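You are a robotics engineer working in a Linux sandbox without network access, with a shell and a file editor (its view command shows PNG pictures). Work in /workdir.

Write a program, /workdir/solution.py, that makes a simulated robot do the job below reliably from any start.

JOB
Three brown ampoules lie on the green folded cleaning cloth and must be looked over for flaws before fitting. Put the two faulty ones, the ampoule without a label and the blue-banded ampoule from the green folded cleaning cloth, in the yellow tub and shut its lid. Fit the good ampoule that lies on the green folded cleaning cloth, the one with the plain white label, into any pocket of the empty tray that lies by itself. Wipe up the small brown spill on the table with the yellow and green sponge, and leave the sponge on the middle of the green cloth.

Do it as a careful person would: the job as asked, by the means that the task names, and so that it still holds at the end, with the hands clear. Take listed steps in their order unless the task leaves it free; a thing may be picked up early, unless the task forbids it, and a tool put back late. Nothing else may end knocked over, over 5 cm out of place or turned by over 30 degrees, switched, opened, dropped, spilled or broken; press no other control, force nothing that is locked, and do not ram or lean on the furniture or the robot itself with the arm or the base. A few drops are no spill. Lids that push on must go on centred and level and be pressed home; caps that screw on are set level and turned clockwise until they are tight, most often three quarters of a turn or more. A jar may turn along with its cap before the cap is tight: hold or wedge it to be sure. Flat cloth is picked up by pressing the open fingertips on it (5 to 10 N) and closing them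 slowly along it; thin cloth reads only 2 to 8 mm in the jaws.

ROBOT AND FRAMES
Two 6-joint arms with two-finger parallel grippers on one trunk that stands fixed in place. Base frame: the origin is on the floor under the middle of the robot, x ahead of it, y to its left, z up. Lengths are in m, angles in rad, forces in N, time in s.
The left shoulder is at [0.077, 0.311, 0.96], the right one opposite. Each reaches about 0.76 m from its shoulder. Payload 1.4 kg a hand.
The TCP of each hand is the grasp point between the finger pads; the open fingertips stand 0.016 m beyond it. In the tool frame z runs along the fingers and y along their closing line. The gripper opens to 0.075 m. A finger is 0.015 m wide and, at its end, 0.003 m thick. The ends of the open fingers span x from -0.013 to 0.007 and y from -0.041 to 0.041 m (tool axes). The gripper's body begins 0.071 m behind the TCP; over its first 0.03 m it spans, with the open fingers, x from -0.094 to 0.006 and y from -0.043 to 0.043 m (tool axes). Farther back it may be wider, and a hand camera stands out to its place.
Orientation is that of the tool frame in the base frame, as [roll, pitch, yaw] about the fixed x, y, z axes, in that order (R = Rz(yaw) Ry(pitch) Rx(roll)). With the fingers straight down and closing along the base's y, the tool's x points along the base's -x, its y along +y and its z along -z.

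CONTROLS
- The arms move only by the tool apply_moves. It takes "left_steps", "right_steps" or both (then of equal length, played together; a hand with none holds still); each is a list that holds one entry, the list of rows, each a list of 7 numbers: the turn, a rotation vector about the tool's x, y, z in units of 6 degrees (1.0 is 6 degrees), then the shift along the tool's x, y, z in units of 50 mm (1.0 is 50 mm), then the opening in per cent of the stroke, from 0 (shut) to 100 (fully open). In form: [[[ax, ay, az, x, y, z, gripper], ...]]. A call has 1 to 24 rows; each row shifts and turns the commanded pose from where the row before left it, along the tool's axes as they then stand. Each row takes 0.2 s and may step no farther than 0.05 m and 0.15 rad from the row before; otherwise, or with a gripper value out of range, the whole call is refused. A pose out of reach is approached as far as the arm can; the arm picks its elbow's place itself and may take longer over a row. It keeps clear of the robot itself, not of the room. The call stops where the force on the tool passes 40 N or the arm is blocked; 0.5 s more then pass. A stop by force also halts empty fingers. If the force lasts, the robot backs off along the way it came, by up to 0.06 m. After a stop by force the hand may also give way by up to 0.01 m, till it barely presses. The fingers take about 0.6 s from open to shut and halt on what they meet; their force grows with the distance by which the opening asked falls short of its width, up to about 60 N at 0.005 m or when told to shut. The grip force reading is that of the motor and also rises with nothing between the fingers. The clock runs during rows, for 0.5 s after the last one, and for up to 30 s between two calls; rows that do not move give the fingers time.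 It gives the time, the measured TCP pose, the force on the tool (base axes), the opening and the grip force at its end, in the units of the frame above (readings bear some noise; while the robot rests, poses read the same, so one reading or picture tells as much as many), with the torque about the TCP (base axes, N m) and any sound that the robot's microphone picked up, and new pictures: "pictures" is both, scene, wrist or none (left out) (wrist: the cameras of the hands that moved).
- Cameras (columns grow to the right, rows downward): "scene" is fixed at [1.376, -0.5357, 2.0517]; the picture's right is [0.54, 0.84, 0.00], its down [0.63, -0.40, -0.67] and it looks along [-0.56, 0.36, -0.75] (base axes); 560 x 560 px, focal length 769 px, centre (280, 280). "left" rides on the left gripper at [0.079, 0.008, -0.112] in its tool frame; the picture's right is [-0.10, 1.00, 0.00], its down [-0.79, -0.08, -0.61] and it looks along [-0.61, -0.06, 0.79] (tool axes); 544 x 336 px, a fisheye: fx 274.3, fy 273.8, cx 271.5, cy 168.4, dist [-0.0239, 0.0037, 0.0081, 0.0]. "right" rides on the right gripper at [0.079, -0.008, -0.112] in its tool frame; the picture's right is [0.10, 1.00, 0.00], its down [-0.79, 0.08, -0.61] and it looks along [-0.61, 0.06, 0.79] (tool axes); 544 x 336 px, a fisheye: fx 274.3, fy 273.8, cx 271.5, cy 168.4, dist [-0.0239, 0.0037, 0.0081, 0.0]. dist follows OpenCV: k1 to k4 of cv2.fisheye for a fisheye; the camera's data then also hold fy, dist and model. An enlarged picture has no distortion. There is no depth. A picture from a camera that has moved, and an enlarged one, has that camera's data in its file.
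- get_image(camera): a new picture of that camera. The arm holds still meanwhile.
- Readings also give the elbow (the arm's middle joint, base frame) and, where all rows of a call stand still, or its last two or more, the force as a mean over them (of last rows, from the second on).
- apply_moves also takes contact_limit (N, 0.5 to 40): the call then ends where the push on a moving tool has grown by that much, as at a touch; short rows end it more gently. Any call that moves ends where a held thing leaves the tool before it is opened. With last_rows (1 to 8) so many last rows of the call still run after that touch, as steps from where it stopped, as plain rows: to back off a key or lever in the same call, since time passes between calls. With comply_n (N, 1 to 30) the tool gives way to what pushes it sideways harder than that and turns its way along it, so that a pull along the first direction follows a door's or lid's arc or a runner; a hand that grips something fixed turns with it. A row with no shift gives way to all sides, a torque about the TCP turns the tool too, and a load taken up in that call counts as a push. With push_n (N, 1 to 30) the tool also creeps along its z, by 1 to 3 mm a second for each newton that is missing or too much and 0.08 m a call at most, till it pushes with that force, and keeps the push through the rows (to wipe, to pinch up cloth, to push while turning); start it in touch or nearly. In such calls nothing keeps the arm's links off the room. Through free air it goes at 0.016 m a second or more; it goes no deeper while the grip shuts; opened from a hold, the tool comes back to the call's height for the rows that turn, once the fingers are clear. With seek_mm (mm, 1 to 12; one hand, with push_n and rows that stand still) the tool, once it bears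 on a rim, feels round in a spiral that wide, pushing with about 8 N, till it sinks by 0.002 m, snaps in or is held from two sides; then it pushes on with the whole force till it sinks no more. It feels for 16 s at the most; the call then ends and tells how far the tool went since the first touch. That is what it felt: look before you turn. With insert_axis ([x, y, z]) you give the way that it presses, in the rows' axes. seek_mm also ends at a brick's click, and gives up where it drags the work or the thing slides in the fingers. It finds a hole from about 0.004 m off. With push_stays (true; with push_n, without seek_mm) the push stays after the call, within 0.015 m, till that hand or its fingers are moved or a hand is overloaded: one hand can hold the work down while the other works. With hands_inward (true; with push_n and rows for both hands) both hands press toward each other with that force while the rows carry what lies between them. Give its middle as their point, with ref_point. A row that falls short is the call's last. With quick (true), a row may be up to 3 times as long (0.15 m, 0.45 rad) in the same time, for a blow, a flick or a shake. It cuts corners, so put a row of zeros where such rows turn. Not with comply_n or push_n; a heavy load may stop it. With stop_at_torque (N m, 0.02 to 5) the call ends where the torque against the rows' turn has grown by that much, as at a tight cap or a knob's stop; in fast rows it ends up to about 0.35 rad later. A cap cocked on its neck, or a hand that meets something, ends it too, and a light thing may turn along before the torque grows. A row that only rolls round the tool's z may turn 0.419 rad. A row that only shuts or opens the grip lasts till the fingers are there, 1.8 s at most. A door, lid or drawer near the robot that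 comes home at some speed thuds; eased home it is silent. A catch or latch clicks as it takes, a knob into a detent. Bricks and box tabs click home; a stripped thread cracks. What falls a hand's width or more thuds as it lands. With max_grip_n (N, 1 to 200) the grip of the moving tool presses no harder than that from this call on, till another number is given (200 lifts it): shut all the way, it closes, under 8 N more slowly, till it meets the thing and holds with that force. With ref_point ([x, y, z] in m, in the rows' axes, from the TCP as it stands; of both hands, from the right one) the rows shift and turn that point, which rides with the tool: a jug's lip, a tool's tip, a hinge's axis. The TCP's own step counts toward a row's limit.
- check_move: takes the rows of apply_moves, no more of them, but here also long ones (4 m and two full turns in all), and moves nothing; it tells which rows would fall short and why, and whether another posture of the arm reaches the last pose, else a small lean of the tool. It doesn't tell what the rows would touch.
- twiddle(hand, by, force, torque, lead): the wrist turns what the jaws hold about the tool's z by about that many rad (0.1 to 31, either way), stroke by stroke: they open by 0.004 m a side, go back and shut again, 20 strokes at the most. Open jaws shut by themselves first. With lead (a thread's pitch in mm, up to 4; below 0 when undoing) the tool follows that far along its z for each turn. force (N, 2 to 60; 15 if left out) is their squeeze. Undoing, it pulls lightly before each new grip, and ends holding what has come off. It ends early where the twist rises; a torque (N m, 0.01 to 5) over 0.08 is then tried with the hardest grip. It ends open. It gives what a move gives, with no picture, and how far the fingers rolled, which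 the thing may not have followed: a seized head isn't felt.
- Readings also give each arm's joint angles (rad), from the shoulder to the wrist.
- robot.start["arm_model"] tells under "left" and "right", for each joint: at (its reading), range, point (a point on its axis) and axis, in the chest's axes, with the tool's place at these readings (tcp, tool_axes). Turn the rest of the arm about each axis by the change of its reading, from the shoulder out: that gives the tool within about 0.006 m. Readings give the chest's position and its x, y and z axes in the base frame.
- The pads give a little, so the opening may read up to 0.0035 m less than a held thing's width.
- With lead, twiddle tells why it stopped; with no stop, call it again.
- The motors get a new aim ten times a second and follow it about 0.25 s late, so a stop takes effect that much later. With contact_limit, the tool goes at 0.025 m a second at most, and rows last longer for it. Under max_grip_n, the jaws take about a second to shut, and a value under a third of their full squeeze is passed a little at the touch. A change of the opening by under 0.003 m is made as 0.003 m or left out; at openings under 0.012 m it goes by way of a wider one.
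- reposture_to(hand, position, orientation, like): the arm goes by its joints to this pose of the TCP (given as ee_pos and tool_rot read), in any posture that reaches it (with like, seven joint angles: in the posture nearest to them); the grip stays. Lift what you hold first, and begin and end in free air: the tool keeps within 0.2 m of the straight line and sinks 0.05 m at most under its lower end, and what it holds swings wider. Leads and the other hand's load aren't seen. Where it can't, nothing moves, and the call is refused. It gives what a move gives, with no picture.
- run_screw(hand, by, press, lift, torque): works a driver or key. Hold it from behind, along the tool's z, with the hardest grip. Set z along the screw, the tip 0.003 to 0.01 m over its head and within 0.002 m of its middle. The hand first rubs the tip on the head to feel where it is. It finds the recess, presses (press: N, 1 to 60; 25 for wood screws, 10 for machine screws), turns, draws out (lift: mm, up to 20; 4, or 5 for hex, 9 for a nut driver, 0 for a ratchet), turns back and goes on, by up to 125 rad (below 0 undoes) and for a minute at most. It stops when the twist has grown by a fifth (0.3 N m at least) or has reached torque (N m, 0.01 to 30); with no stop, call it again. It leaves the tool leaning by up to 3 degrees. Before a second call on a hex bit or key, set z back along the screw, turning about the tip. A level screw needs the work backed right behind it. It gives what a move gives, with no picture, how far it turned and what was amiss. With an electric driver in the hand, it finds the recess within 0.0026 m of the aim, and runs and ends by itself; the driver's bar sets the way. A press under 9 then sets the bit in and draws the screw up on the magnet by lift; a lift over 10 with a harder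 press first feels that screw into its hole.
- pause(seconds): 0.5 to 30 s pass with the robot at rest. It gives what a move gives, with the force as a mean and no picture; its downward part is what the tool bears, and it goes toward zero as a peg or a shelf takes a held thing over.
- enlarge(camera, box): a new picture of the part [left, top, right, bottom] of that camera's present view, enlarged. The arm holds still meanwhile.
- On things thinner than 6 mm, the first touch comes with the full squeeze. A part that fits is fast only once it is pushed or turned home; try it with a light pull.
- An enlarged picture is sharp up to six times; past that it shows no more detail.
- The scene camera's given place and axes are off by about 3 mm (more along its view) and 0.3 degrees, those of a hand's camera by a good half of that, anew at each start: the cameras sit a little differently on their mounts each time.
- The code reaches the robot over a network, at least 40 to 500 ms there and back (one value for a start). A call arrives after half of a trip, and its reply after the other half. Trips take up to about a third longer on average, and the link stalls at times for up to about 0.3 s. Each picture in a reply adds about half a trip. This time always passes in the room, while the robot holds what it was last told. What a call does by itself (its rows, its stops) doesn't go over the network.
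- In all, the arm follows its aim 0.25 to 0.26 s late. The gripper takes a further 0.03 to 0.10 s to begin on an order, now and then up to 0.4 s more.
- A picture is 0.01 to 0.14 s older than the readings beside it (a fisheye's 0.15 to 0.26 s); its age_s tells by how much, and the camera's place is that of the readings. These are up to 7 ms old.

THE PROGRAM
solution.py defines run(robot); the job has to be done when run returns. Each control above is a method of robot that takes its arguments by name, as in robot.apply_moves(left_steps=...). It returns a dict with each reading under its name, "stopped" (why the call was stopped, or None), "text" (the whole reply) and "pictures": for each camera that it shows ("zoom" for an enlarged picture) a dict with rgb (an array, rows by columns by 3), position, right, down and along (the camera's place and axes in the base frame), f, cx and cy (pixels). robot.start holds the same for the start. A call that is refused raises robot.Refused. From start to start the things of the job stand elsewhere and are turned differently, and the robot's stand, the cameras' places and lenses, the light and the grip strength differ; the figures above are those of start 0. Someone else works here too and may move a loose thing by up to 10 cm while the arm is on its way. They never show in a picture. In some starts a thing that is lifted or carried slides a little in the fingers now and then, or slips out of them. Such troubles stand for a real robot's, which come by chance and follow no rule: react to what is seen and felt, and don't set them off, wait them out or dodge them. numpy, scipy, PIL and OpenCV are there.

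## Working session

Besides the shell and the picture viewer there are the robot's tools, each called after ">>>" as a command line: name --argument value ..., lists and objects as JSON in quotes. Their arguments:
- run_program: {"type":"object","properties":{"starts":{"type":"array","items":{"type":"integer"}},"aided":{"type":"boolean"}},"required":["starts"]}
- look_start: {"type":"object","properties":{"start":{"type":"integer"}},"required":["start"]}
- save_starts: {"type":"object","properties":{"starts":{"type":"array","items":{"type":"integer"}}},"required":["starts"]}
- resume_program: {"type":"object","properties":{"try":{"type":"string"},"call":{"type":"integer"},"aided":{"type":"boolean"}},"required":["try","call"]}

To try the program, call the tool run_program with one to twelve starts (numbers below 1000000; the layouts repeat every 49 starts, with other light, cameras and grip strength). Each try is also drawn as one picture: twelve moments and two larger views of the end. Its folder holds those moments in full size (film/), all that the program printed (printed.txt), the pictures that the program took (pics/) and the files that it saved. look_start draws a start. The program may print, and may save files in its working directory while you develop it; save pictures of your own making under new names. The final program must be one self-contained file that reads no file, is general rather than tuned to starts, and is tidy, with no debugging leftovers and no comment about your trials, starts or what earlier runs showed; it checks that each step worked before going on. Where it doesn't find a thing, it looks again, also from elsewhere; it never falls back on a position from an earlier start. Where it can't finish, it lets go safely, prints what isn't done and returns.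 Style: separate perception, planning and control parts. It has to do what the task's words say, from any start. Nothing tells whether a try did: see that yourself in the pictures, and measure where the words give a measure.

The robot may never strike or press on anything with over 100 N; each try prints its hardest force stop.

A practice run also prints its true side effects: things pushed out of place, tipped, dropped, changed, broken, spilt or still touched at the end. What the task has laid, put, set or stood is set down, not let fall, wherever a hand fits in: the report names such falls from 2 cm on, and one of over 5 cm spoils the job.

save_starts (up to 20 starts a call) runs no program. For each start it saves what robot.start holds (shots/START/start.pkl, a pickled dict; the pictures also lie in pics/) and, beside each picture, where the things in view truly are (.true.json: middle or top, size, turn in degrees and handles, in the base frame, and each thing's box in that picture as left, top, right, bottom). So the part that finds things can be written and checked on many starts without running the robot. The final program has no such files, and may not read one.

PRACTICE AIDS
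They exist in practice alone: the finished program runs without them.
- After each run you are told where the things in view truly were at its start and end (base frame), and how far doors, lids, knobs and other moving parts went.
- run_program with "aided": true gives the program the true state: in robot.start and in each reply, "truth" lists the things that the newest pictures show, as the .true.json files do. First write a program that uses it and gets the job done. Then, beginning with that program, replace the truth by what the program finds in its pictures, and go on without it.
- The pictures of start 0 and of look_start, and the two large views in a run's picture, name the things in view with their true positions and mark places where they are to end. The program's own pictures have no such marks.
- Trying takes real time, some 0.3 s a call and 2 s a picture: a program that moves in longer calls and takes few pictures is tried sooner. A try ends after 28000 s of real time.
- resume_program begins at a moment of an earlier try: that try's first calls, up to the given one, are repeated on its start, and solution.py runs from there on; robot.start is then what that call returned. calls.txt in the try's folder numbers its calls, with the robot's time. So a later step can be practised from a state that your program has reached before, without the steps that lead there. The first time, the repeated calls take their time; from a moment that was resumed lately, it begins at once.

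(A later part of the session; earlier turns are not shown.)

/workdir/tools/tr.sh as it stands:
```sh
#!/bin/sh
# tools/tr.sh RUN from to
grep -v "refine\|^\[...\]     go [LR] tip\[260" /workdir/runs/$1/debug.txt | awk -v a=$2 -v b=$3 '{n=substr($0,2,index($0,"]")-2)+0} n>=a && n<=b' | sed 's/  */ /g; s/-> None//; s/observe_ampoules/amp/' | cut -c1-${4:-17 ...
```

```bash
cd /workdir && tools/tr.sh 041_start147029 161 455 150 | grep -v "go [LR]" 
```

```text
[163] sight #39 -> {cloth[371, 197, 720] y0, tray[325, 3, 720] y-0} 
[163] > inspect R sponge
[167] sight #40 -> {sponge[468, -347, 720] y-75} 
[167] > inspect R spill
[170] sight #41 -> {spill[341, -178, 720] y0, tray[344, 0, 720] y-1, sponge[461, -338, 720] y-76} 
[170] > pick R sponge
[171] grip R 0.075  0.0745 tip[300, -185, 816] t7
[174] sight #42 -> {sponge[471, -338, 720] y-76} 
[177] sight #43 -> {sponge[471, -337, 720] y-76} 
[177] sponge_shift R -> [0.0, 0.8, 0.0] 
[199] lower R tip[471, -337, 731] t30 0.03 -> True tip[470, -337, 720] t30 F[-5.2, 0.2, 6.7]
[201] grip R 0 9  0.0473 tip[473, -338, 730] t30
[202] opening (0.021, 0.043)
[214] lower R tip[390, -215, 739] t30 0.036 -> True tip[394, -213, 723] t30 F[-3.0, -0.4, 10.9]
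[216] opening (0.021, 0.04)
[221] spill_left #44 -> (0, [341.2, -178.4, 720.0], True) 
[221] PRINT done: wipe up the spill
[221] > rest_sponge 
[222] sight #45 -> {cloth[402, 174, 720] y0} 
[222] sight #45 -> {tub[491, -97, 720] y-146 lid-1} 
[222] sight #45 -> {tray[338, -17, 720] y-1} 
[222] > lay R Plan(0.0)
[228] lower R tip[402, 174, 757] t30 0.033 -> True tip[403, 175, 753] t31 F[0.5, 0.6, 4.5]
[230] grip R 0.075  0.0748 tip[402, 174, 752] t30
[231] > inspect L sponge
[236] sight #46 -> {cloth[376, 201, 720] y0, tray[323, 4, 720] y-0, sponge[438, 184, 740] y39} 
[236] PRINT trouble: the sponge lies off the middle of the cloth
[236] > recover 
[237] > rest_sponge 
[237] > inspect L sponge
[240] sight #47 -> {tray[322, 8, 720] y-0, sponge[436, 189, 740] y39} 
[240] > inspect L sponge
[243] sight #48 -> {cloth[403, 201, 720] y-7, tray[323, 7, 720] y-0, sponge[437, 189, 740] y40} 
[243] > pick L sponge
[244] grip L 0.075  0.0748 tip[389, 202, 890] t7
[247] sight #49 -> {sponge[431, 190, 740] y40} 
[250] sight #50 -> {sponge[430, 190, 740] y40} 
[250] sponge_shift L -> [-0.7, 0.7, 0.0] 
[276] lower L tip[430, 190, 751] t18 0.03 -> True tip[432, 190, 742] t18 F[-0.4, 0.3, 8.7]
[278] grip L 0 9  0.0206 tip[436, 188, 750] t19
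[279] grip L 0.075  0.0751 tip[436, 189, 750] t19
[281] PRINT trouble: the grip missed the sponge
[281] > recover 
[282] > rest_sponge 
[282] > inspect L sponge
[285] sight #51 -> {cloth[367, 209, 720] y8, tray[323, 7, 720] y-0} 
[286] sight #52 -> {cloth[407, 180, 720] y8} 
[286] sight #52 -> {tub[490, -97, 720] y-146 lid-1} 
[286] sight #52 -> {tray[338, -17, 720] y-1} 
[286] sight #52 -> {sponge[491, 198, 740] y70} 
[289] sight #53 -> {sponge[472, 228, 740] y78} 
[289] > inspect L sponge
[292] sight #54 -> {tray[318, 9, 720] y-0} 
[293] sight #55 -> {cloth[405, 181, 720] y8} 
[293] sight #55 -> {tub[490, -97, 720] y-146 lid-1} 
[293] sight #55 -> {tray[338, -17, 720] y-1} 
[293] sight #55 -> {sponge[496, 196, 740] y69} 
[296] sight #56 -> {sponge[472, 228, 740] y78} 
[296] > pick L sponge
[297] grip L 0.075  0.0751 tip[424, 154, 945] t8
[300] sight #57 -> {cloth[392, 219, 720] y8, sponge[472, 233, 740] y75} 
[303] sight #58 -> {cloth[413, 216, 720] y-30, sponge[472, 229, 740] y74} 
[303] sponge_shift L -> [-0.5, -3.7, 0.0] 
[326] lower L tip[472, 229, 751] t18 0.03 -> True tip[472, 229, 739] t18 F[5.9, -1.3, 8.8]
[328] grip L 0 9  0.0406 tip[475, 229, 747] t18
[329] opening (0.038, 0.075)
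[330] sight #59 -> {} 
[330] sight #59 -> {tub[490, -97, 720] y-146 lid-1} 
[330] sight #59 -> {tray[338, -17, 720] y-1} 
[330] > lay L Plan(0.0)
[337] lower L tip[413, 216, 757] t18 0.033 -> True tip[417, 216, 749] t19 F[-2.5, 1.5, 8.9]
[339] grip L 0.075  0.0751 tip[409, 218, 744] t18
[340] > inspect L sponge
[343] sight #60 -> {cloth[375, 210, 720] y7, tray[319, 4, 720] y-0, sponge[431, 207, 740] y168} 
[343] PRINT trouble: the sponge lies off the middle of the cloth
[343] > recover 
[344] > rest_sponge 
[344] > inspect L sponge
[347] sight #61 -> {cloth[381, 210, 720] y7, tray[319, 5, 720] y-0, sponge[431, 209, 740] y169} 
[347] > inspect L sponge
[348] sight #62 -> {cloth[381, 210, 720] y7, tray[319, 5, 720] y-0, sponge[431, 208, 740] y168} 
[348] > pick L sponge
[349] grip L 0.075  0.0751 tip[385, 218, 893] t7
[352] sight #63 -> {tray[320, 6, 720] y-0, sponge[432, 211, 740] y169} 
[355] sight #64 -> {tub[477, -65, 720] y-146 lid0, sponge[430, 214, 740] y169} 
[355] sponge_shift L -> [-1.4, 2.8, 0.0] 
[378] lower L tip[430, 214, 751] t18 0.03 -> True tip[431, 213, 742] t18 F[0.3, -1.4, 10.4]
[380] grip L 0 9  0.0502 tip[433, 214, 749] t18
[382] sight #65 -> {cloth[412, 181, 720] y7} 
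[382] sight #65 -> {tub[490, -97, 720] y-146 lid-1} 
[382] sight #65 -> {tray[338, -16, 720] y-1} 
[382] > lay L Plan(0.0)
[392] lower L tip[412, 181, 757] t18 0.033 -> True tip[416, 180, 743] t18 F[-6.2, 2.2, 6.0]
[394] grip L 0.075  0.0751 tip[418, 178, 744] t19
[395] > inspect L sponge
[398] sight #66 -> {cloth[382, 206, 720] y7, tray[323, 5, 720] y-0, sponge[445, 166, 740] y157} 
[398] PRINT trouble: the sponge lies off the middle of the cloth
[398] > recover 
[399] > rest_sponge 
[399] > inspect L sponge
[402] sight #67 -> {tray[322, 7, 720] y-1, sponge[445, 168, 740] y157} 
[402] > inspect L sponge
[403] sight #68 -> {tray[322, 7, 720] y-1, sponge[445, 168, 740] y157} 
[403] > pick L sponge
[404] grip L 0.075  0.0751 tip[401, 182, 893] t7
[407] sight #69 -> {tub[481, -69, 720] y-146 lid3, tray[324, 8, 720] y0, sponge[446, 171, 740] y158} 
[410] sight #70 -> {tub[483, -69, 720] y-145 lid2, tray[325, 10, 720] y0, sponge[447, 172, 740] y158} 
[410] sponge_shift L -> [1.3, 0.4, 0.0] 
[435] lower L tip[447, 172, 751] t18 0.03 -> True tip[449, 171, 744] t18 F[-0.2, 0.3, 8.2]
[437] grip L 0 9  0.0502 tip[450, 170, 751] t19
[439] sight #71 -> {} 
[439] sight #71 -> {tub[490, -97, 720] y-146 lid-1} 
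[439] sight #71 -> {tray[338, -17, 720] y-1} 
[439] > lay L Plan(0.0)
[448] lower L tip[382, 206, 757] t18 0.033 -> True tip[382, 206, 744] t18 F[-1.3, 0.8, 10.8]
[450] grip L 0.075  0.0748 tip[382, 202, 745] t18
[451] > inspect L sponge
[454] sight #72 -> {cloth[382, 206, 720] y7, tray[322, 2, 720] y-0, sponge[392, 199, 740] y154} 
[454] PRINT done: leave the sponge on the middle of the cloth
[455] PRINT done: clear the hands
[455] cpu 36.973992456 wall 1529.4779214859009
```

View /workdir/runs/041_start147029/film.png

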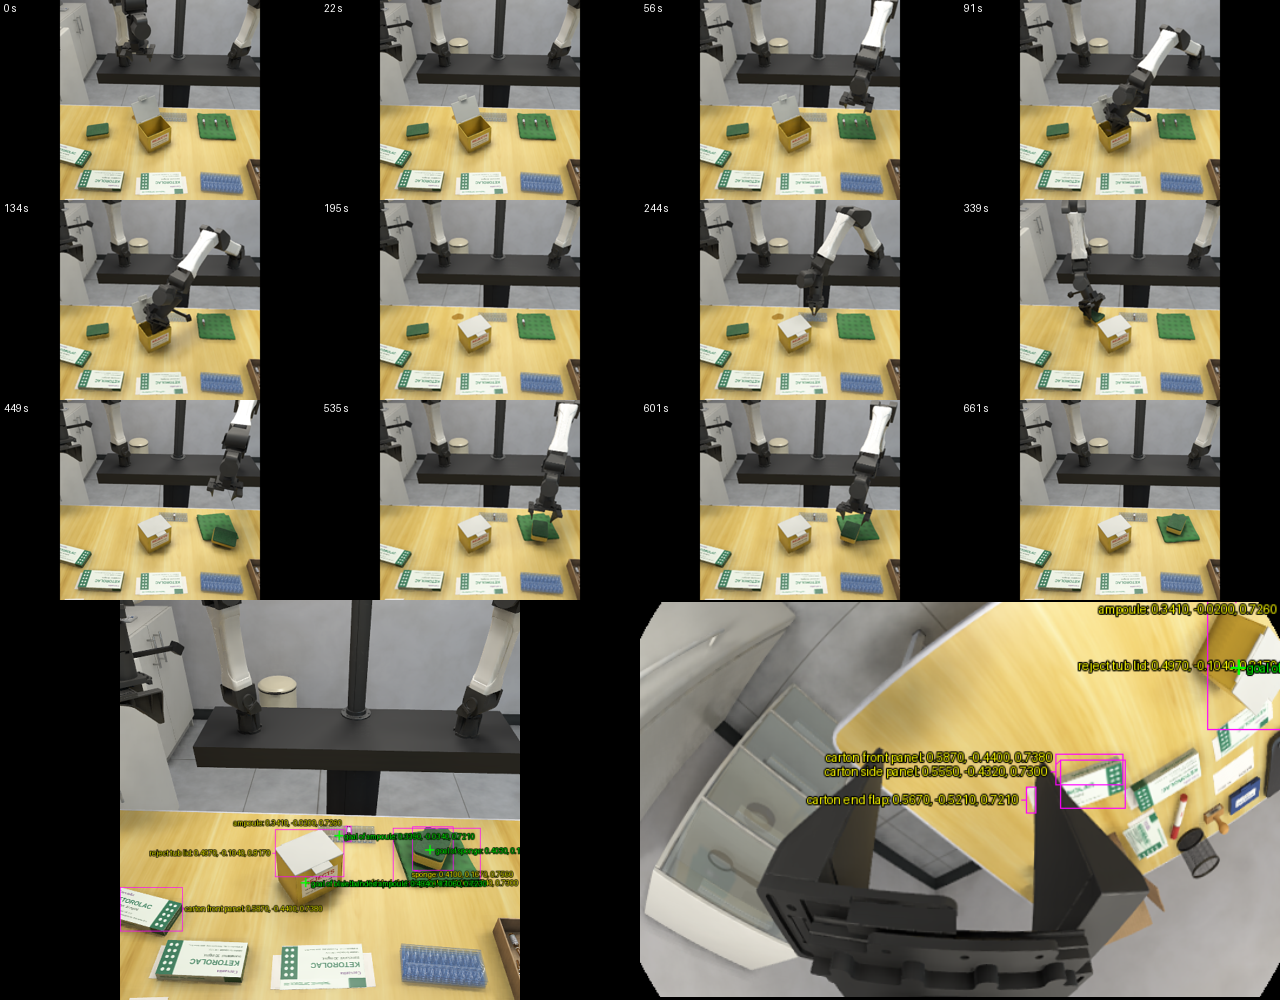

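```bash
cd /workdir && tools/tr.sh 041_start147029 0 160 170 | grep -v "go [LR]" | grep -v "grip\|lower" 
```

```text
[ 0] > take_stock 
[ 1] sight #0 -> {cloth[401, 177, 720] y0} 
[ 1] sight #0 -> {tub[493, -97, 720] y-149 lid122} 
[ 1] sight #0 -> {tray[339, -2, 720] y-0} 
[ 1] sight #0 -> {sponge[458, -352, 720] y-76} 
[ 1] sight #0 -> {} 
[ 2] > survey (spill)
[ 3] sight #1 -> {} 
[ 6] sight #2 -> {spill[347, -210, 720] y0} 
[ 6] > inspect R tray
[ 9] sight #3 -> {tub[499, -84, 720] y-143 lid119, tray[340, -15, 720] y3} 
[ 10] sight #4 -> {tray[343, -16, 720] y3} 
[ 12] sight #5 -> {tray[339, -1, 720] y-0} 
[ 12] > inspect L tray
[ 15] sight #6 -> {tray[337, -49, 720] y2} 
[ 16] sight #7 -> {tray[337, -49, 720] y2} 
[ 16] > inspect R tray
[ 20] sight #8 -> {spill[352, -190, 720] y0, tub[500, -83, 720] y-142 lid120, tray[341, -16, 720] y3} 
[ 21] sight #9 -> {tray[341, -15, 720] y3} 
[ 21] learn  left[ 79. -10. 43. 77. 18. 122.]
[ 21] learn  right[ 43. 31. -47. 27. 1. 100.]
[ 21] sight #5 -> {cloth[402, 178, 720] y0} 
[ 21] sight #5 -> {tub[493, -97, 720] y-149 lid125} 
[ 21] sight #5 -> {tray[339, -1, 720] y-0} 
[ 21] sight #5 -> {sponge[458, -352, 720] y-76} 
[ 21] > inspect R tub
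[ 24] sight #10 -> {tub[498, -78, 720] y-146 lid120, tray[344, 1, 720] y-1} 
[ 24] PRINT done: find the things
[ 24] > discard bare
[ 24] > find_ampoule bare
[ 28] sight #11 -> {cloth[372, 202, 720] y0, tray[322, 1, 720] y0} 
[ 29] amp #12 bare -> True {ampoule[377, 205, 745] y1, ampoule[377, 151, 745] y-0, ampoule[378, 256, 745] y0}
[ 29] > pick L bare
[ 33] amp #13 bare -> True {ampoule[377, 205, 745] y1, ampoule[377, 151, 745] y-0, ampoule[369, 256, 745] y0}
[ 49] tub_is_below L -> True 
[ 54] PRINT done: put the ampoule without a label in the tub
[ 54] > discard blue
[ 54] > find_ampoule blue
[ 57] sight #15 -> {cloth[370, 201, 720] y0, tray[322, 0, 720] y0} 
[ 58] amp #16 blue -> True {ampoule[375, 150, 745] y1, ampoule[375, 205, 745] y-0}
[ 58] > pick L blue
[ 62] amp #17 blue -> True {ampoule[375, 150, 745] y1, ampoule[373, 204, 745] y-0}
[ 77] tub_is_below L -> True 
[ 82] PRINT done: put the blue-banded ampoule in the tub
[ 82] > shut_lid 
[ 82] > inspect L tub
[ 85] sight #19 -> {tub[504, -70, 720] y-145 lid122} 
[ 85] > push_lid L Plan(0.9) 1.05 0.009
[ 91] > inspect R tub
[ 96] sight #20 -> {tub[493, -75, 720] y-146 lid57} 
[ 96] > push_lid R Plan(0.8) 0 0.009
[102] ! ['heard: click']
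[103] > inspect R tub
[106] sight #21 -> {tub[494, -77, 720] y-146 lid-1} 
[106] PRINT done: shut the tub's lid
[106] > fit_good_ampoule 
[106] > find_ampoule plain
[110] sight #22 -> {cloth[377, 198, 720] y0, tray[326, 0, 720] y-0} 
[111] amp #23 plain -> True {ampoule[380, 147, 745] y-1}
[111] > inspect L tray
[114] sight #24 -> {spill[334, -173, 720] y0, tub[498, -82, 720] y-147 lid0, tray[341, -3, 720] y0} 
[114] > pick L plain
[118] amp #25 plain -> True {ampoule[379, 150, 745] y-0}
[134] sight #26 -> {cloth[385, 184, 720] y-7, spill[336, -169, 720] y0, tub[498, -77, 720] y-145 lid0, tray[339, 1, 720] y-0} 
[135] sight #27 -> {tray[337, 2, 720] y0} 
[136] sight_heel L -> [-17.5, -2.6, 30.4] est [3.3, -2.4, 43.2] held [-2.1, 0.3, 11.3] -1
[140] sight #29 -> {tray[338, 3, 720] y0} 
[141] sight_heel L -> [-22.4, 5.8, 11.1] est [-2.4, 5.8, 25.0] held [-1.7, 0.3, 10.6] -1
[144] sight #31 -> {tray[338, 4, 720] y0} 
[145] sight_heel L -> [-20.5, 4.4, 3.0] est [-0.4, 4.5, 16.8] held [-1.5, 0.4, 10.4] -1
[150] sight #33 -> {tray[338, 4, 720] y0} 
[151] sight_heel L -> [-21.8, 6.5, 11.5] est [-1.4, 6.4, 25.0] held [-1.5, 0.0, 9.9] -2
[154] sight #35 -> {tray[337, 6, 720] y-0} 
[155] sight_heel L -> [-21.4, 5.1, 3.1] est [-1.1, 5.3, 16.6] held [-1.0, 0.2, 10.1] -2
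[159] sight #37 -> {tray[337, 6, 720] y-0} 
[160] lies_seated #38 -> True 
[160] PRINT done: fit the good ampoule into the tray
[160] > wipe 
[160] > inspect L cloth
```

```bash
cd /workdir && cat src/b1_geometry.py src/d_world.py
```

```text
# =============================================================================
# Geometry and kinematics
# =============================================================================

UP = np.array([0.0, 0.0, 1.0])
HANDS = ("left", "right")
SHOULDER_AXIS = {"left": np.array([0.06, 0.3, 0.96]), "right": np.array([0.06, -0.3, 0.96])}
SHOULDER_OFFSET, UPPER_ARM, FOREARM, FOREARM_CRANK, WRIST_LINK = 0.02, 0.264, 0.2522, 0.2402, 0.0741
WRIST_IN_TOOL = np.array([-0.044, 0.0, -0.1662])
TIP_IN_TOOL = np.array([0.0, 0.0, 0.016])
STROKE = 0.075
JOINT_LOW = np.array([-2.0, -1.45, 0.36, -1.47, -1.45, -1.99])
JOINT_HIGH = np.array([2.0, 1.98, 2.72, 1.47, 1.45, 1.99])


def unit(v):
    v = np.asarray(v, float)
    return v / np.maximum(np.linalg.norm(v, axis=-1, keepdims=True), 1e-12)


def wrap(angle, period=2 * np.pi):
    return (angle + period / 2) % period - period / 2


def heading(yaw):
    yaw = np.asarray(yaw, float)
    return np.stack([np.cos(yaw), np.sin(yaw), np.zeros_like(yaw)], axis=-1)


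def turn(rotvec):
    shape = np.shape(rotvec)
    return Rotation.from_rotvec(np.reshape(rotvec, (-1, 3))).as_matrix().reshape(*shape, 3)


def turn_of(matrix):
    return Rotation.from_matrix(matrix).as_rotvec()


def frame(position, rotation=np.eye(3)):
    """Homogeneous pose, or a stack of them."""
    position, rotation = np.asarray(position, float), np.asarray(rotation, float)
    pose = np.zeros(np.broadcast_shapes(position.shape[:-1], rotation.shape[:-2]) + (4, 4))
    pose[..., :3, :3], pose[..., :3, 3], pose[..., 3, 3] = rotation, position, 1.0
    return pose


def carry(pose, points):
    """Points given in a pose's own axes, expressed in its parent's."""
    return np.asarray(points) @ np.swapaxes(pose[..., :3, :3], -1, -2) + (
        pose[..., None, :3, 3] if pose.ndim > 2 and np.ndim(points) > 1 else pose[..., :3, 3])


def shifted(pose, shift):
    moved = pose.copy()
    moved[..., :3, 3] += shift
    return moved


def tool_rotation(yaw, tilt, lean=0.0):
    """Fingers down, then tilted toward the heading `yaw` and leant to its left."""
    angles = np.stack(np.broadcast_arrays(yaw, np.negative(tilt), lean), axis=-1).astype(float)
    return Rotation.from_euler("ZYX", angles).as_matrix() @ np.diag([-1.0, 1.0, -1.0])


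def tool_pose(point, rotation, in_tool=TIP_IN_TOOL):
    """The tool pose that brings a point of the tool (by default the fingertips) to `point`."""
    return frame(np.asarray(point) - rotation @ in_tool, rotation)


def tip_of(pose):
    return pose[..., :3, 3] + pose[..., :3, :3] @ TIP_IN_TOOL


def slanted(pose, slant):
    """A pose tilted about the base's x and y and raised, by the three parts of `slant`."""
    return frame(pose[..., :3, 3] + slant[2] * UP, turn([slant[0], slant[1], 0.0]) @ pose[..., :3, :3])


def gap_between(a, b):
    """Distance and angle between two poses."""
    return np.linalg.norm(a[:3, 3] - b[:3, 3]), np.linalg.norm(turn_of(a[:3, :3].T @ b[:3, :3]))


def line_between(a, b, step, angle_step=0.11):
    """Poses from a (left out) to b with the fingertips on a straight line."""
    start, end, twist = tip_of(a), tip_of(b), turn_of(a[:3, :3].T @ b[:3, :3])
    count = int(np.ceil(max(np.linalg.norm(end - start) / step, np.linalg.norm(twist) / angle_step, 1)))
    share = np.arange(1, count + 1)[:, None] / count
    return tool_pose(start + share * (end - start), a[:3, :3] @ turn(share * twist))


def bearing(hand, point):
    """The heading in which an arm reaches out to a point."""
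    offset = point - SHOULDER_AXIS[hand]
    return np.arctan2(offset[..., 1], offset[..., 0])


def solve_arm(hand, pose):
    """Joint angles (base, shoulder, elbow bend, wrist pitch, wrist yaw, roll) for tool poses."""
    x, z = pose[..., :3, 0], pose[..., :3, 2]
    wrist = pose[..., :3, 3] + pose[..., :3, :3] @ WRIST_IN_TOOL - SHOULDER_AXIS[hand]
    base = np.arctan2(wrist[..., 1], wrist[..., 0])
    out, side = heading(base), heading(base + np.pi / 2)
    sideways = np.sum(z * side, axis=-1)
    link = unit(z - sideways[..., None] * side)
    knuckle = wrist - WRIST_LINK * link
    reach, height = np.sum(knuckle * out, axis=-1) - SHOULDER_OFFSET, knuckle[..., 2]
    cosine = (reach ** 2 + height ** 2 - UPPER_ARM ** 2 - FOREARM ** 2) / (2 * UPPER_ARM * FOREARM)
    bend = np.arccos(np.clip(cosine, -1, 1))
    shoulder = np.arctan2(reach, height) - np.arctan2(FOREARM * np.sin(bend), UPPER_ARM + FOREARM * np.cos(bend))
    pitch = np.arctan2(-link[..., 2], np.sum(link * out, axis=-1)) - (shoulder + bend + FOREARM_CRANK - np.pi / 2)
    across = np.cross(side, link)
    roll = np.arctan2(np.sum(x * np.cross(z, across), axis=-1), np.sum(x * across, axis=-1))
    return np.stack([base, shoulder, bend, wrap(pitch), np.arcsin(np.clip(sideways, -1, 1)), roll], axis=-1)


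def arm_links(hand, joints):
    """Elbow, knuckle (wrist pitch joint), wrist yaw axis and tool pose for joint angles."""
    base, shoulder, bend, pitch, yaw, roll = np.moveaxis(np.asarray(joints)[..., None], -2, 0)
    out, side = heading(base[..., 0]), heading(base[..., 0] + np.pi / 2)
    elbow = SHOULDER_AXIS[hand] + (SHOULDER_OFFSET + UPPER_ARM * np.sin(shoulder)) * out
    elbow = elbow + UPPER_ARM * np.cos(shoulder) * UP
    knuckle = elbow + FOREARM * (np.sin(shoulder + bend) * out + np.cos(shoulder + bend) * UP)
    slope = shoulder + bend + FOREARM_CRANK - np.pi / 2 + pitch
    link = np.cos(slope) * out - np.sin(slope) * UP
    z, across = np.cos(yaw) * link + np.sin(yaw) * side, np.cross(side, link)
    x = np.cos(roll) * across + np.sin(roll) * np.cross(z, across)
    rotation = np.stack([x, np.cross(z, x), z], axis=-1)
    return elbow, knuckle, across, frame(knuckle + WRIST_LINK * link - rotation @ WRIST_IN_TOOL, rotation)


def joint_margin(joints):
    """How far (rad) the joints stay inside their working ranges; negative when out of reach."""
    return np.minimum(joints - JOINT_LOW, JOINT_HIGH - joints).min(axis=-1)


class Skew:
    """How far a hand truly stands from where its motors read it."""

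    def __init__(self, hand):
        self.hand, self.learnt = hand, False
        self.offsets = np.zeros(6)          # of the joints
        self.slant = np.zeros(3)            # what the last picture showed beyond them

    def usual_pose(self, reading):
        return arm_links(self.hand, solve_arm(self.hand, reading) + self.offsets)[3]

    def true_pose(self, reading):
        return slanted(self.usual_pose(reading), self.slant)

    def joints(self, true_pose):
        """What the joints read when the hand truly stands at a pose."""
        return solve_arm(self.hand, slanted(true_pose, -self.slant)) - self.offsets

    def reading(self, true_pose):
        return arm_links(self.hand, self.joints(true_pose))[3]

    def learn(self, reading, true_pose):
        self.offsets = solve_arm(self.hand, true_pose) - solve_arm(self.hand, reading)
        self.slant, self.learnt = np.zeros(3), True


# =============================================================================
# Perception: what is known of the things
# =============================================================================

NAMES = ("cloth", "tub", "tray", "sponge", "spill")
LABELS = {"bare", "blue", "plain"}
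LID_OPEN = np.radians(120)


class World:
    """The things by name, kept up to date from pictures. Ampoules go by their labels."""

    def __init__(self):
        self.things, self.put_away = {}, set()

    def covers(self, name, places, margin=0.0):
        """Whether places lie over the cloth, the tray or the tub."""
        thing, half = self.things[name], {"cloth": CLOTH_HALF, "tray": TRAY_HALF, "tub": TUB_HALF}[name]
        local = (places[..., :2] - thing.position[:2]) @ thing.pose[:2, :2]
        return np.all(np.abs(local) < np.add(half, margin), axis=-1)

    def _match_sponge(self, shot, guess, reach):
        """The best match, as (score, thing), on the table or on the cloth."""
        on_table = replace(guess, position=np.append(guess.position[:2], TABLE_Z), ground="table")
        matches = search(shot, on_table, reach, allowed=lambda places: ~self.covers("cloth", places, 0.02))
        if reach and self.covers("cloth", guess.position, 0.06):
            on_cloth = replace(guess, position=self.things["cloth"].position + CLOTH_HEIGHT * UP, ground="cloth")
            matches += search(shot, on_cloth, 0.09)
        return max(matches, key=lambda match: match[0])

    @staticmethod
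    def _match_tub(shot, guess, reach):
        """The best match, as (score, thing); the fingers may hide so much that only the known pose fits."""
        score, found = search(shot, guess, reach)[0]
        (known,), (shares,), _ = refine(shot, [guess])
        if shares[0] < 0.55 or shares[0] < confirmation(shot, found)[0] - 0.1:
            return score, found
        return max(search(shot, known, 0.005)[0][0], 0.55), known

    def _match(self, shot, guess, reach, lid_moved):
        if guess.kind == "sponge" and "cloth" in self.things:
            return self._match_sponge(shot, guess, reach)
        if guess.kind != "tub" or reach is None:
            return search(shot, guess, reach)[0]
        matches = [self._match_tub(shot, guess, reach)]
        if lid_moved:
            tub = matches[0][1]
            matches.append(self._match_tub(shot, replace(tub, lid=lid_angle(shot, tub)), reach))
            matches.sort(key=lambda match: -match[0] - confirmation(shot, match[1]).mean())
        return matches[0]

    def sight(self, shot, guesses, reach, lid_moved=False):
        """Find and fit things near their guesses. Returns those that the picture confirms; sets the shot's slant."""
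        matches = {name: self._match(shot, guess, reach, lid_moved) for name, guess in guesses.items()}
        matches = {name: match for name, match in matches.items() if match[0] > SURE_MATCH[match[1].kind]}
        found = {name: thing for name, (_, thing) in matches.items() if not parts_of(thing)}
        sharp = [name for name in matches if name not in found]
        if sharp:
            fitted, shares, slant = refine(shot, [matches[name][1] for name in sharp])
            qualities = [max(share.mean(), share[0]) for share in shares]       # a white lid often has no outline
            good = {name: thing for name, thing, quality in zip(sharp, fitted, qualities)
                    if quality > 0.35 and quality + matches[name][0] > 1.15}
            if good and shot.wrist is not None:
                before = shot.camera.project([thing.position for thing in found.values()] or np.zeros((0, 3)))
                shot.take_slant(slant)
                found = {name: replace(thing, position=shot.camera.cast(pixel, thing.position[2]))
                         for (name, thing), pixel in zip(found.items(), before)}
            found.update(good)
        if "tray" in found:                 # the pockets' wide ends face the robot
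            found["tray"] = replace(found["tray"], yaw=wrap(found["tray"].yaw, np.pi))
        return found

    def survey(self, shot, names):
        """Search a whole picture for things. Returns the names that are still missing."""
        missing = []
        for name in names:
            guess = self.things.get(name) or Thing(name, TABLE_Z * UP, lid=LID_OPEN)
            found = self.sight(shot, {name: guess}, None)
            self.things.update(found)
            missing += [name] * (not found)
        return missing

    def observe(self, shot, target=None, lid_moved=False):
        """Bring the things near a hand's camera up to date. Returns the names that were seen."""
        def in_view(point):
            return np.linalg.norm(point - camera.pose[:3, 3]) < 0.4 and camera.sees(camera.project(point), 20)

        camera = shot.camera
        guesses = {name: thing for name, thing in self.things.items()
                   if name in NAMES and (name == target or in_view(thing.position))}
        found = self.sight(shot, guesses, 0.12, lid_moved)
        self.things.update(found)
        return set(found)

    def notice_moves(self, shot):
        """Take over from the fixed camera what has clearly been moved."""
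        for name in NAMES[:-1]:
            if name in self.things:
                thing = self.sight(shot, {name: self.things[name]}, 0.14).get(name)
                if thing and np.linalg.norm(thing.position - self.things[name].position) > 0.035:
                    self.things[name] = thing

    def _label_of(self, shot, ampoule):
        """An ampoule's label; where the view is too flat to read it, that of the one last seen at its place."""
        if abs(unit(ampoule.position - shot.camera.pose[:3, 3]) @ ampoule.pose[:3, 0]) < 0.72:
            return read_label(shot, ampoule)
        for label, known in self.things.items():
            along, across, _ = np.abs(carry(np.linalg.inv(ampoule.pose), known.position))
            if known.kind == "ampoule" and along < 0.03 and across < 0.02:
                return label
        return None

    def observe_ampoules(self, shot, near, reach, wanted):
        """Find the ampoules around a place and read their labels. Returns whether `wanted` is among them."""
        levels = [("cloth", CLOTH_HEIGHT, None),
                  ("plastic", TRAY_HEIGHT - 0.005, lambda places: self.covers("tray", places, 0.003)),
                  ("table", 0.0, lambda places: ~self.covers("tray", places, 0.003))]
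        if self.things["tub"].lid < 0.2:
            levels.append(("plastic", TUB_HEIGHT + LID_THICKNESS, lambda places: self.covers("tub", places)))
        for ground, height, allowed in levels:
            guess = Thing("ampoule", np.append(near[:2], TABLE_Z + height + AMPOULE_RADIUS), ground=ground)
            matches = [thing for score, thing in search(shot, guess, reach, 3, allowed)[::-1]
                       if score > SURE_AMPOULE[ground]]
            if matches:
                fitted, shares, slant = refine(shot, matches)
                shot.take_slant(slant)
                seen = {self._label_of(shot, thing): thing for thing, share in zip(fitted, shares)
                        if share.mean() > (0.4 if ground == "plastic" else 0.3)}
                self.things.update({label: thing for label, thing in seen.items()
                                    if label == wanted or label in LABELS - self.put_away and ground == "cloth"})
                if wanted in seen:
                    return True
        return False

    def free_places(self, shots, radius):
        """Places, as rows of x, y, z, around which the pictures show `radius` of bare wood."""
        cell = 0.005
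        grid = np.stack(np.meshgrid(*(np.arange(a, b, cell) for a, b in NEAR_AREA.T), indexing="ij"), axis=-1)
        bare = np.any([shot.top_view(shot.colours["wood"], grid, TABLE_Z) > 0.4 for shot in shots], axis=0)
        room = cell * ndimage.distance_transform_edt(np.pad(ndimage.binary_closing(bare), 1))[1:-1, 1:-1]
        places = grid[::2, ::2][room[::2, ::2] > radius]
        if "spill" in self.things:
            places = places[np.linalg.norm(places - self.things["spill"].position[:2], axis=1) > radius + 0.03]
        return np.column_stack([places, np.full(len(places), TABLE_Z)])


def spill_left(shot, spill):
    """The area of the spill that a picture still shows, its middle, and whether its place is in plain view."""
    cell = 0.002
    grid = spill.position[:2] + np.stack(np.meshgrid(*[span(-0.08, 0.08, cell)] * 2, indexing="ij"), axis=-1)
    tea, wood = (shot.top_view(shot.colours[colour], grid, TABLE_Z) > 0.4 for colour in ("tea", "wood"))
    bare = ndimage.binary_fill_holes(ndimage.binary_opening(wood | tea))
    red, _, light = (view - ndimage.median_filter(view, 17) for view in
                     (shot.top_view(tone, grid, TABLE_Z) for tone in np.moveaxis(shot.tones, -1, 0)))
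    away = np.linalg.norm(grid - spill.position[:2], axis=-1)
    stain = (tea | (light < -0.09) & (red > 0.03)) & ndimage.binary_erosion(bare, iterations=3) & (away < 0.055)
    stain = ndimage.binary_opening(stain, np.ones((2, 2)))
    middle = np.append(grid[stain].mean(axis=0), TABLE_Z) if stain.any() else spill.position
    return stain.sum() * cell ** 2, middle, bare[away < 0.04].mean() > 0.97
```

```bash
cd /workdir && cat tools/lib.py; ls shots | head -80 | tr '\n' ' '; ls runs | tr '\n' ' '; ls runs/041_start147029; cat src/c_camera.py
```

```text
import glob,pickle,json,sys
sys.path.insert(0,'/workdir/tools')
for f in sorted(glob.glob('/workdir/src/*.py')): exec(compile(open(f).read(),f,'exec'))
from sheet import sheet
from layouts import layout,from_truth
np.set_printoptions(precision=4,suppress=True,linewidth=170)
def start(i): return pickle.load(open(f'/workdir/shots/{i}/start.pkl','rb'))
exec(open('/workdir/tools/vis.py').read())
exec(open('/workdir/tools/runlog.py').read())
def tru(e,key):
    return [((np.array(t['centre'])*1000).round().astype(int).tolist(), t.get('yaw')) for t in (e['truth'] or []) if key in t['name'] and 'centre' in t and t['centre'][1]<0.5]
def true_sponge(e):
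    t=[t for t in (e['truth'] or []) if t['name']=='sponge' and 'corners' in t]
    if not t: return None
    t=t[0]; c=np.array(t['corners'])[:,:2]; a,b=c[1]-c[0],c[2]-c[1]
    d=a if np.linalg.norm(a)>np.linalg.norm(b) else b
    z=t['centre'][2]-0.016
    return Thing('sponge',np.array([*t['centre'][:2],z]),np.arctan2(d[1],d[0]),ground='cloth' if z>0.735 else 'table')
def cloth_cases():
    out=[]
    for r in ['018_start62','018_start72','018_start88','019_start111','019_start117','020_start91','020_start58','020_start55','020_start98','020_start166']:
        for i,e in enumerate(runlog(r)):
            t=true_sponge(e)
            if e['wrist'] is not None and t and abs(t.position[2]-0.74)<0.002 and any(u[0]=='sight' and 'sponge' in u[1][1] for u in e.get('uses',[])): out.append((r,i,e,t))
    return out
0 1 10 11 12 13 14 15 16 17 18 19 2 20 21 22 23 24 25 26 27 28 29 3 30 31 32 33 34 35 36 37 38 39 4 40 41 42 43 44 45 46 47 48 5 6 7 8 9 004_start39 005_start12 006_start2 007_start12 008_start12 008_start5 009_start12 010_start13 011_start39 012_start39 013_start13 013_start23 013_start39 014_start13 014_start39 015_start27 015_start32 016_start39 017_start39 018_start49 018_start62 018_start72 018_start88 019_start111 019_start117 019_start49 020_start166 020_start55 020_start58 020_start91 020_start93 020_start98 021_start111 021_start55 021_start98 022_start166 022_start55 022_start91 022_start93 022_start98 023_start157 023_start158 023_start165 023_start172 023_start181 023_start188 024_start34 025_start181 025_start188 026_start157 026_start188 027_start157 027_start181 027_start188 027_start205 027_start218 027_start234 028_start157 028_start181 028_start188 028_start202 028_start205 028_start218 029_start147656 029_start197275 029_start246924 029_start296571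 029_start346211 029_start395853 029_start445491 029_start495143 029_start544777 029_start594400 029_start644034 029_start98042 030_start594400 031_start544777 032_start544777 032_start594400 032_start700058 032_start712345 032_start723451 032_start734512 033_start1001 033_start1002 033_start1003 033_start1004 033_start1005 033_start1006 034_start1001 035_start1002 036_start1006 037_start14703 037_start21417 037_start28133 037_start34847 037_start41566 037_start48281 037_start54995 037_start61711 037_start68432 037_start75146 037_start81863 037_start88578 038_start75146 039_start75146 040_start75146 041_start102006 041_start108722 041_start115438 041_start122153 041_start128867 041_start135582 041_start147000 041_start147011 041_start147018 041_start147028 041_start147029 041_start95292 calls.txt
debug.txt
film
film.png
log.pkl
pics
printed.txt
solution.py


# =============================================================================
# Perception: cameras and colours
# =============================================================================

class Camera:
    """A pinhole or fisheye camera at a pose (axes: right, down, along)."""

    def __init__(self, picture):
        axes = np.column_stack([picture["right"], picture["down"], picture["along"]])
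        self.pose = frame(picture["position"], Rotation.from_matrix(axes).as_matrix())
        self.focal = np.array([picture["f"], picture.get("fy", picture["f"])])
        self.centre = np.array([picture["cx"], picture["cy"]]) - 0.5
        self.size = np.array(picture["rgb"].shape[1::-1])
        self.lens = None
        if picture.get("model") == "fisheye":
            angle = np.linspace(0, 1.5, 300)
            self.lens = angle, angle * np.polyval([*picture["dist"][::-1], 1.0], angle ** 2)

    def project(self, points, pose=None):
        """Pixels of points in the base frame."""
        pose = self.pose if pose is None else pose
        local = (np.asarray(points) - pose[:3, 3]) @ pose[:3, :3]
        if self.lens is None:
            flat = local[..., :2] / np.maximum(local[..., 2:], 1e-3)
        else:
            off_axis = np.arctan2(np.linalg.norm(local[..., :2], axis=-1), local[..., 2])
            flat = unit(local[..., :2]) * np.interp(off_axis, *self.lens)[..., None]
        return self.centre + self.focal * flat

    def rays(self, pixels):
        """Unit directions, in the base frame, in which pixels look."""
        flat = (np.asarray(pixels, float) - self.centre) / self.focal
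        if self.lens is not None:
            off_axis = np.interp(np.linalg.norm(flat, axis=-1), *self.lens[::-1])
            flat = unit(flat) * np.tan(off_axis)[..., None]
        return unit(np.concatenate([flat, np.ones_like(flat[..., :1])], axis=-1)) @ self.pose[:3, :3].T

    def cast(self, pixels, height):
        """Where the pixels' rays meet a level plane."""
        rays = self.rays(pixels)
        return self.pose[:3, 3] + rays * (height - self.pose[2, 3]) / np.minimum(rays[..., 2:], -1e-3)

    def sees(self, pixels, border=0):
        return np.all((pixels >= border) & (pixels <= self.size - 1 - border), axis=-1)


def ramp(value, low, high):
    return np.clip((value - low) / (high - low), 0, 1)


def sample(image, pixels, outside=0.0):
    """Bilinear look-up of an image at a two-dimensional array of pixels."""
    return cv2.remap(image, pixels.astype(np.float32), None, cv2.INTER_LINEAR,
                     borderMode=cv2.BORDER_CONSTANT, borderValue=[outside] * 4)


class Shot:
    """A picture, with its colours measured against the wood of the table."""

    WOOD = np.array([0.12, -0.48, 0.0])      # log(R/G), log(B/G), log(G)
    CLOTH = np.array([-0.52, -0.50, -0.42])

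    def __init__(self, picture, reading=None, skew=None, hiding=()):
        """A hand's picture comes with that hand's `reading` and `skew`; `hiding` lists point sets in the way."""
        self.camera, self.wrist, self.slant, self.tilt_doubt = Camera(picture), None, np.zeros(3), 0.0
        self.clear = np.ones(picture["rgb"].shape[:2], np.float32)
        for points in hiding:
            cv2.fillConvexPoly(self.clear, cv2.convexHull(self.camera.project(points).round().astype(np.int32)), 0)
        if skew:
            self.wrist, self.mount = skew.usual_pose(reading), np.linalg.inv(reading) @ self.camera.pose
            self.tilt_doubt = 0.02 if skew.learnt else 0.07
            self.take_slant(skew.slant)
        margin = 2 * int(0.008 * self.camera.focal[0]) + 1
        self.clear = cv2.erode(self.clear, np.ones((margin, margin)))
        log = np.log(cv2.GaussianBlur(picture["rgb"].astype(np.float32), (0, 0), 0.7) + 4)
        self.tones = np.dstack([log[..., 0] - log[..., 1], log[..., 2] - log[..., 1], log[..., 1]])
        self.tones -= self._cast().astype(np.float32)
        self.colours = self._colours()

    def _cast(self):
        """The picture's colour cast and exposure, from the wood or else the cloth."""
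        tones = self.tones[::3, ::3][self.clear[::3, ::3] > 0]
        red, blue, light = tones.T
        wood = (red > -0.06) & (red < 0.33) & (blue < -0.24) & (blue > -0.85) & (light > np.log(105))
        for mask, nominal in ((wood, self.WOOD), (red < -0.25, self.CLOTH)):
            if mask.mean() > 0.04:
                return np.median(tones[mask], axis=0) - nominal
        return np.array([0.0, 0.0, np.log(200)])

    def _colours(self):
        """For each colour, how well (0 to 1) every pixel shows it."""
        red, blue, light = np.moveaxis(self.tones, -1, 0)
        neutral = ramp(-np.abs(red), -0.28, -0.16) * ramp(light, -1.2, -0.9)
        pale = neutral * ramp(blue, -0.38, -0.22)
        shaded_white = neutral * ramp(blue + 0.35 * np.clip(-light, 0, 0.4), -0.40, -0.26)
        mustard = ramp(-blue, 0.63, 0.85) * ramp(red, -0.12, -0.02)
        amber = ramp(red - blue, 0.35, 0.85) * ramp(light, -2.0, -1.5)
        glass = ramp(red - blue, 0.15, 0.4) * np.maximum(ramp(red, 0.16, 0.26), ramp(-light, 0.45, 0.7))
        glass = np.maximum(glass, ramp(-light, 1.1, 1.4))
        wood = ramp(blue, -0.88, -0.70) * ramp(-blue, 0.20, 0.32) * ramp(red, -0.12, 0.0) * ramp(-red, -0.30, -0.20)
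        wood *= ramp(light, -1.1, -0.8)
        green, not_green = ramp(-red, 0.10, 0.27) * ramp(-blue, 0.0, 0.12), ramp(red, -0.44, -0.24)
        grey = cv2.GaussianBlur(blue - 0.65 * red, (0, 0), 1.2)        # the scourer is greyer than the cloth
        scourer = green * ramp(grey - np.percentile(np.append(grey[green * self.clear > 0.9], 0), 20), 0.04, 0.09)
        return {
            "wood": wood, "not wood": 1 - wood, "amber": amber, "glass": glass, "not glass": 1 - glass, "pale": pale,
            "green": green, "not green": not_green, "scourer": scourer, "not scourer": 1 - scourer,
            "on cloth": not_green * (1 - wood * ramp(light, -0.7, -0.4)),
            "paper": neutral * ramp(blue - red, -0.25, -0.12),
            "plastic": pale * ramp(-light, -0.08, 0.04), "dark": ramp(-light, -0.7, 0.5),
            "mustard": mustard, "tub": np.maximum(mustard, 0.5 * shaded_white),
            "white": shaded_white, "lid": np.maximum(shaded_white, 0.5 * mustard),
            "tea": ramp(red + 0.17 * blue, 0.055, 0.095) * ramp(-blue, 0.55, 0.70),
            "blue": ramp(blue - red, 0.35, 0.70) * ramp(blue, 0.05, 0.20),
        }

    def pose_with(self, slant):
        """The camera's pose if the hand stands `slant` off its usual skew."""
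        return self.camera.pose if self.wrist is None else slanted(self.wrist, slant) @ self.mount

    def take_slant(self, slant):
        self.slant, self.camera.pose = slant, self.pose_with(slant)

    def top_view(self, image, grid, height):
        """An image laid on a level plane; zero where the camera cannot see the plane."""
        pixels = self.camera.project(np.dstack([grid, np.full(grid.shape[:2], height)]))
        return sample(image * self.clear, pixels)
```

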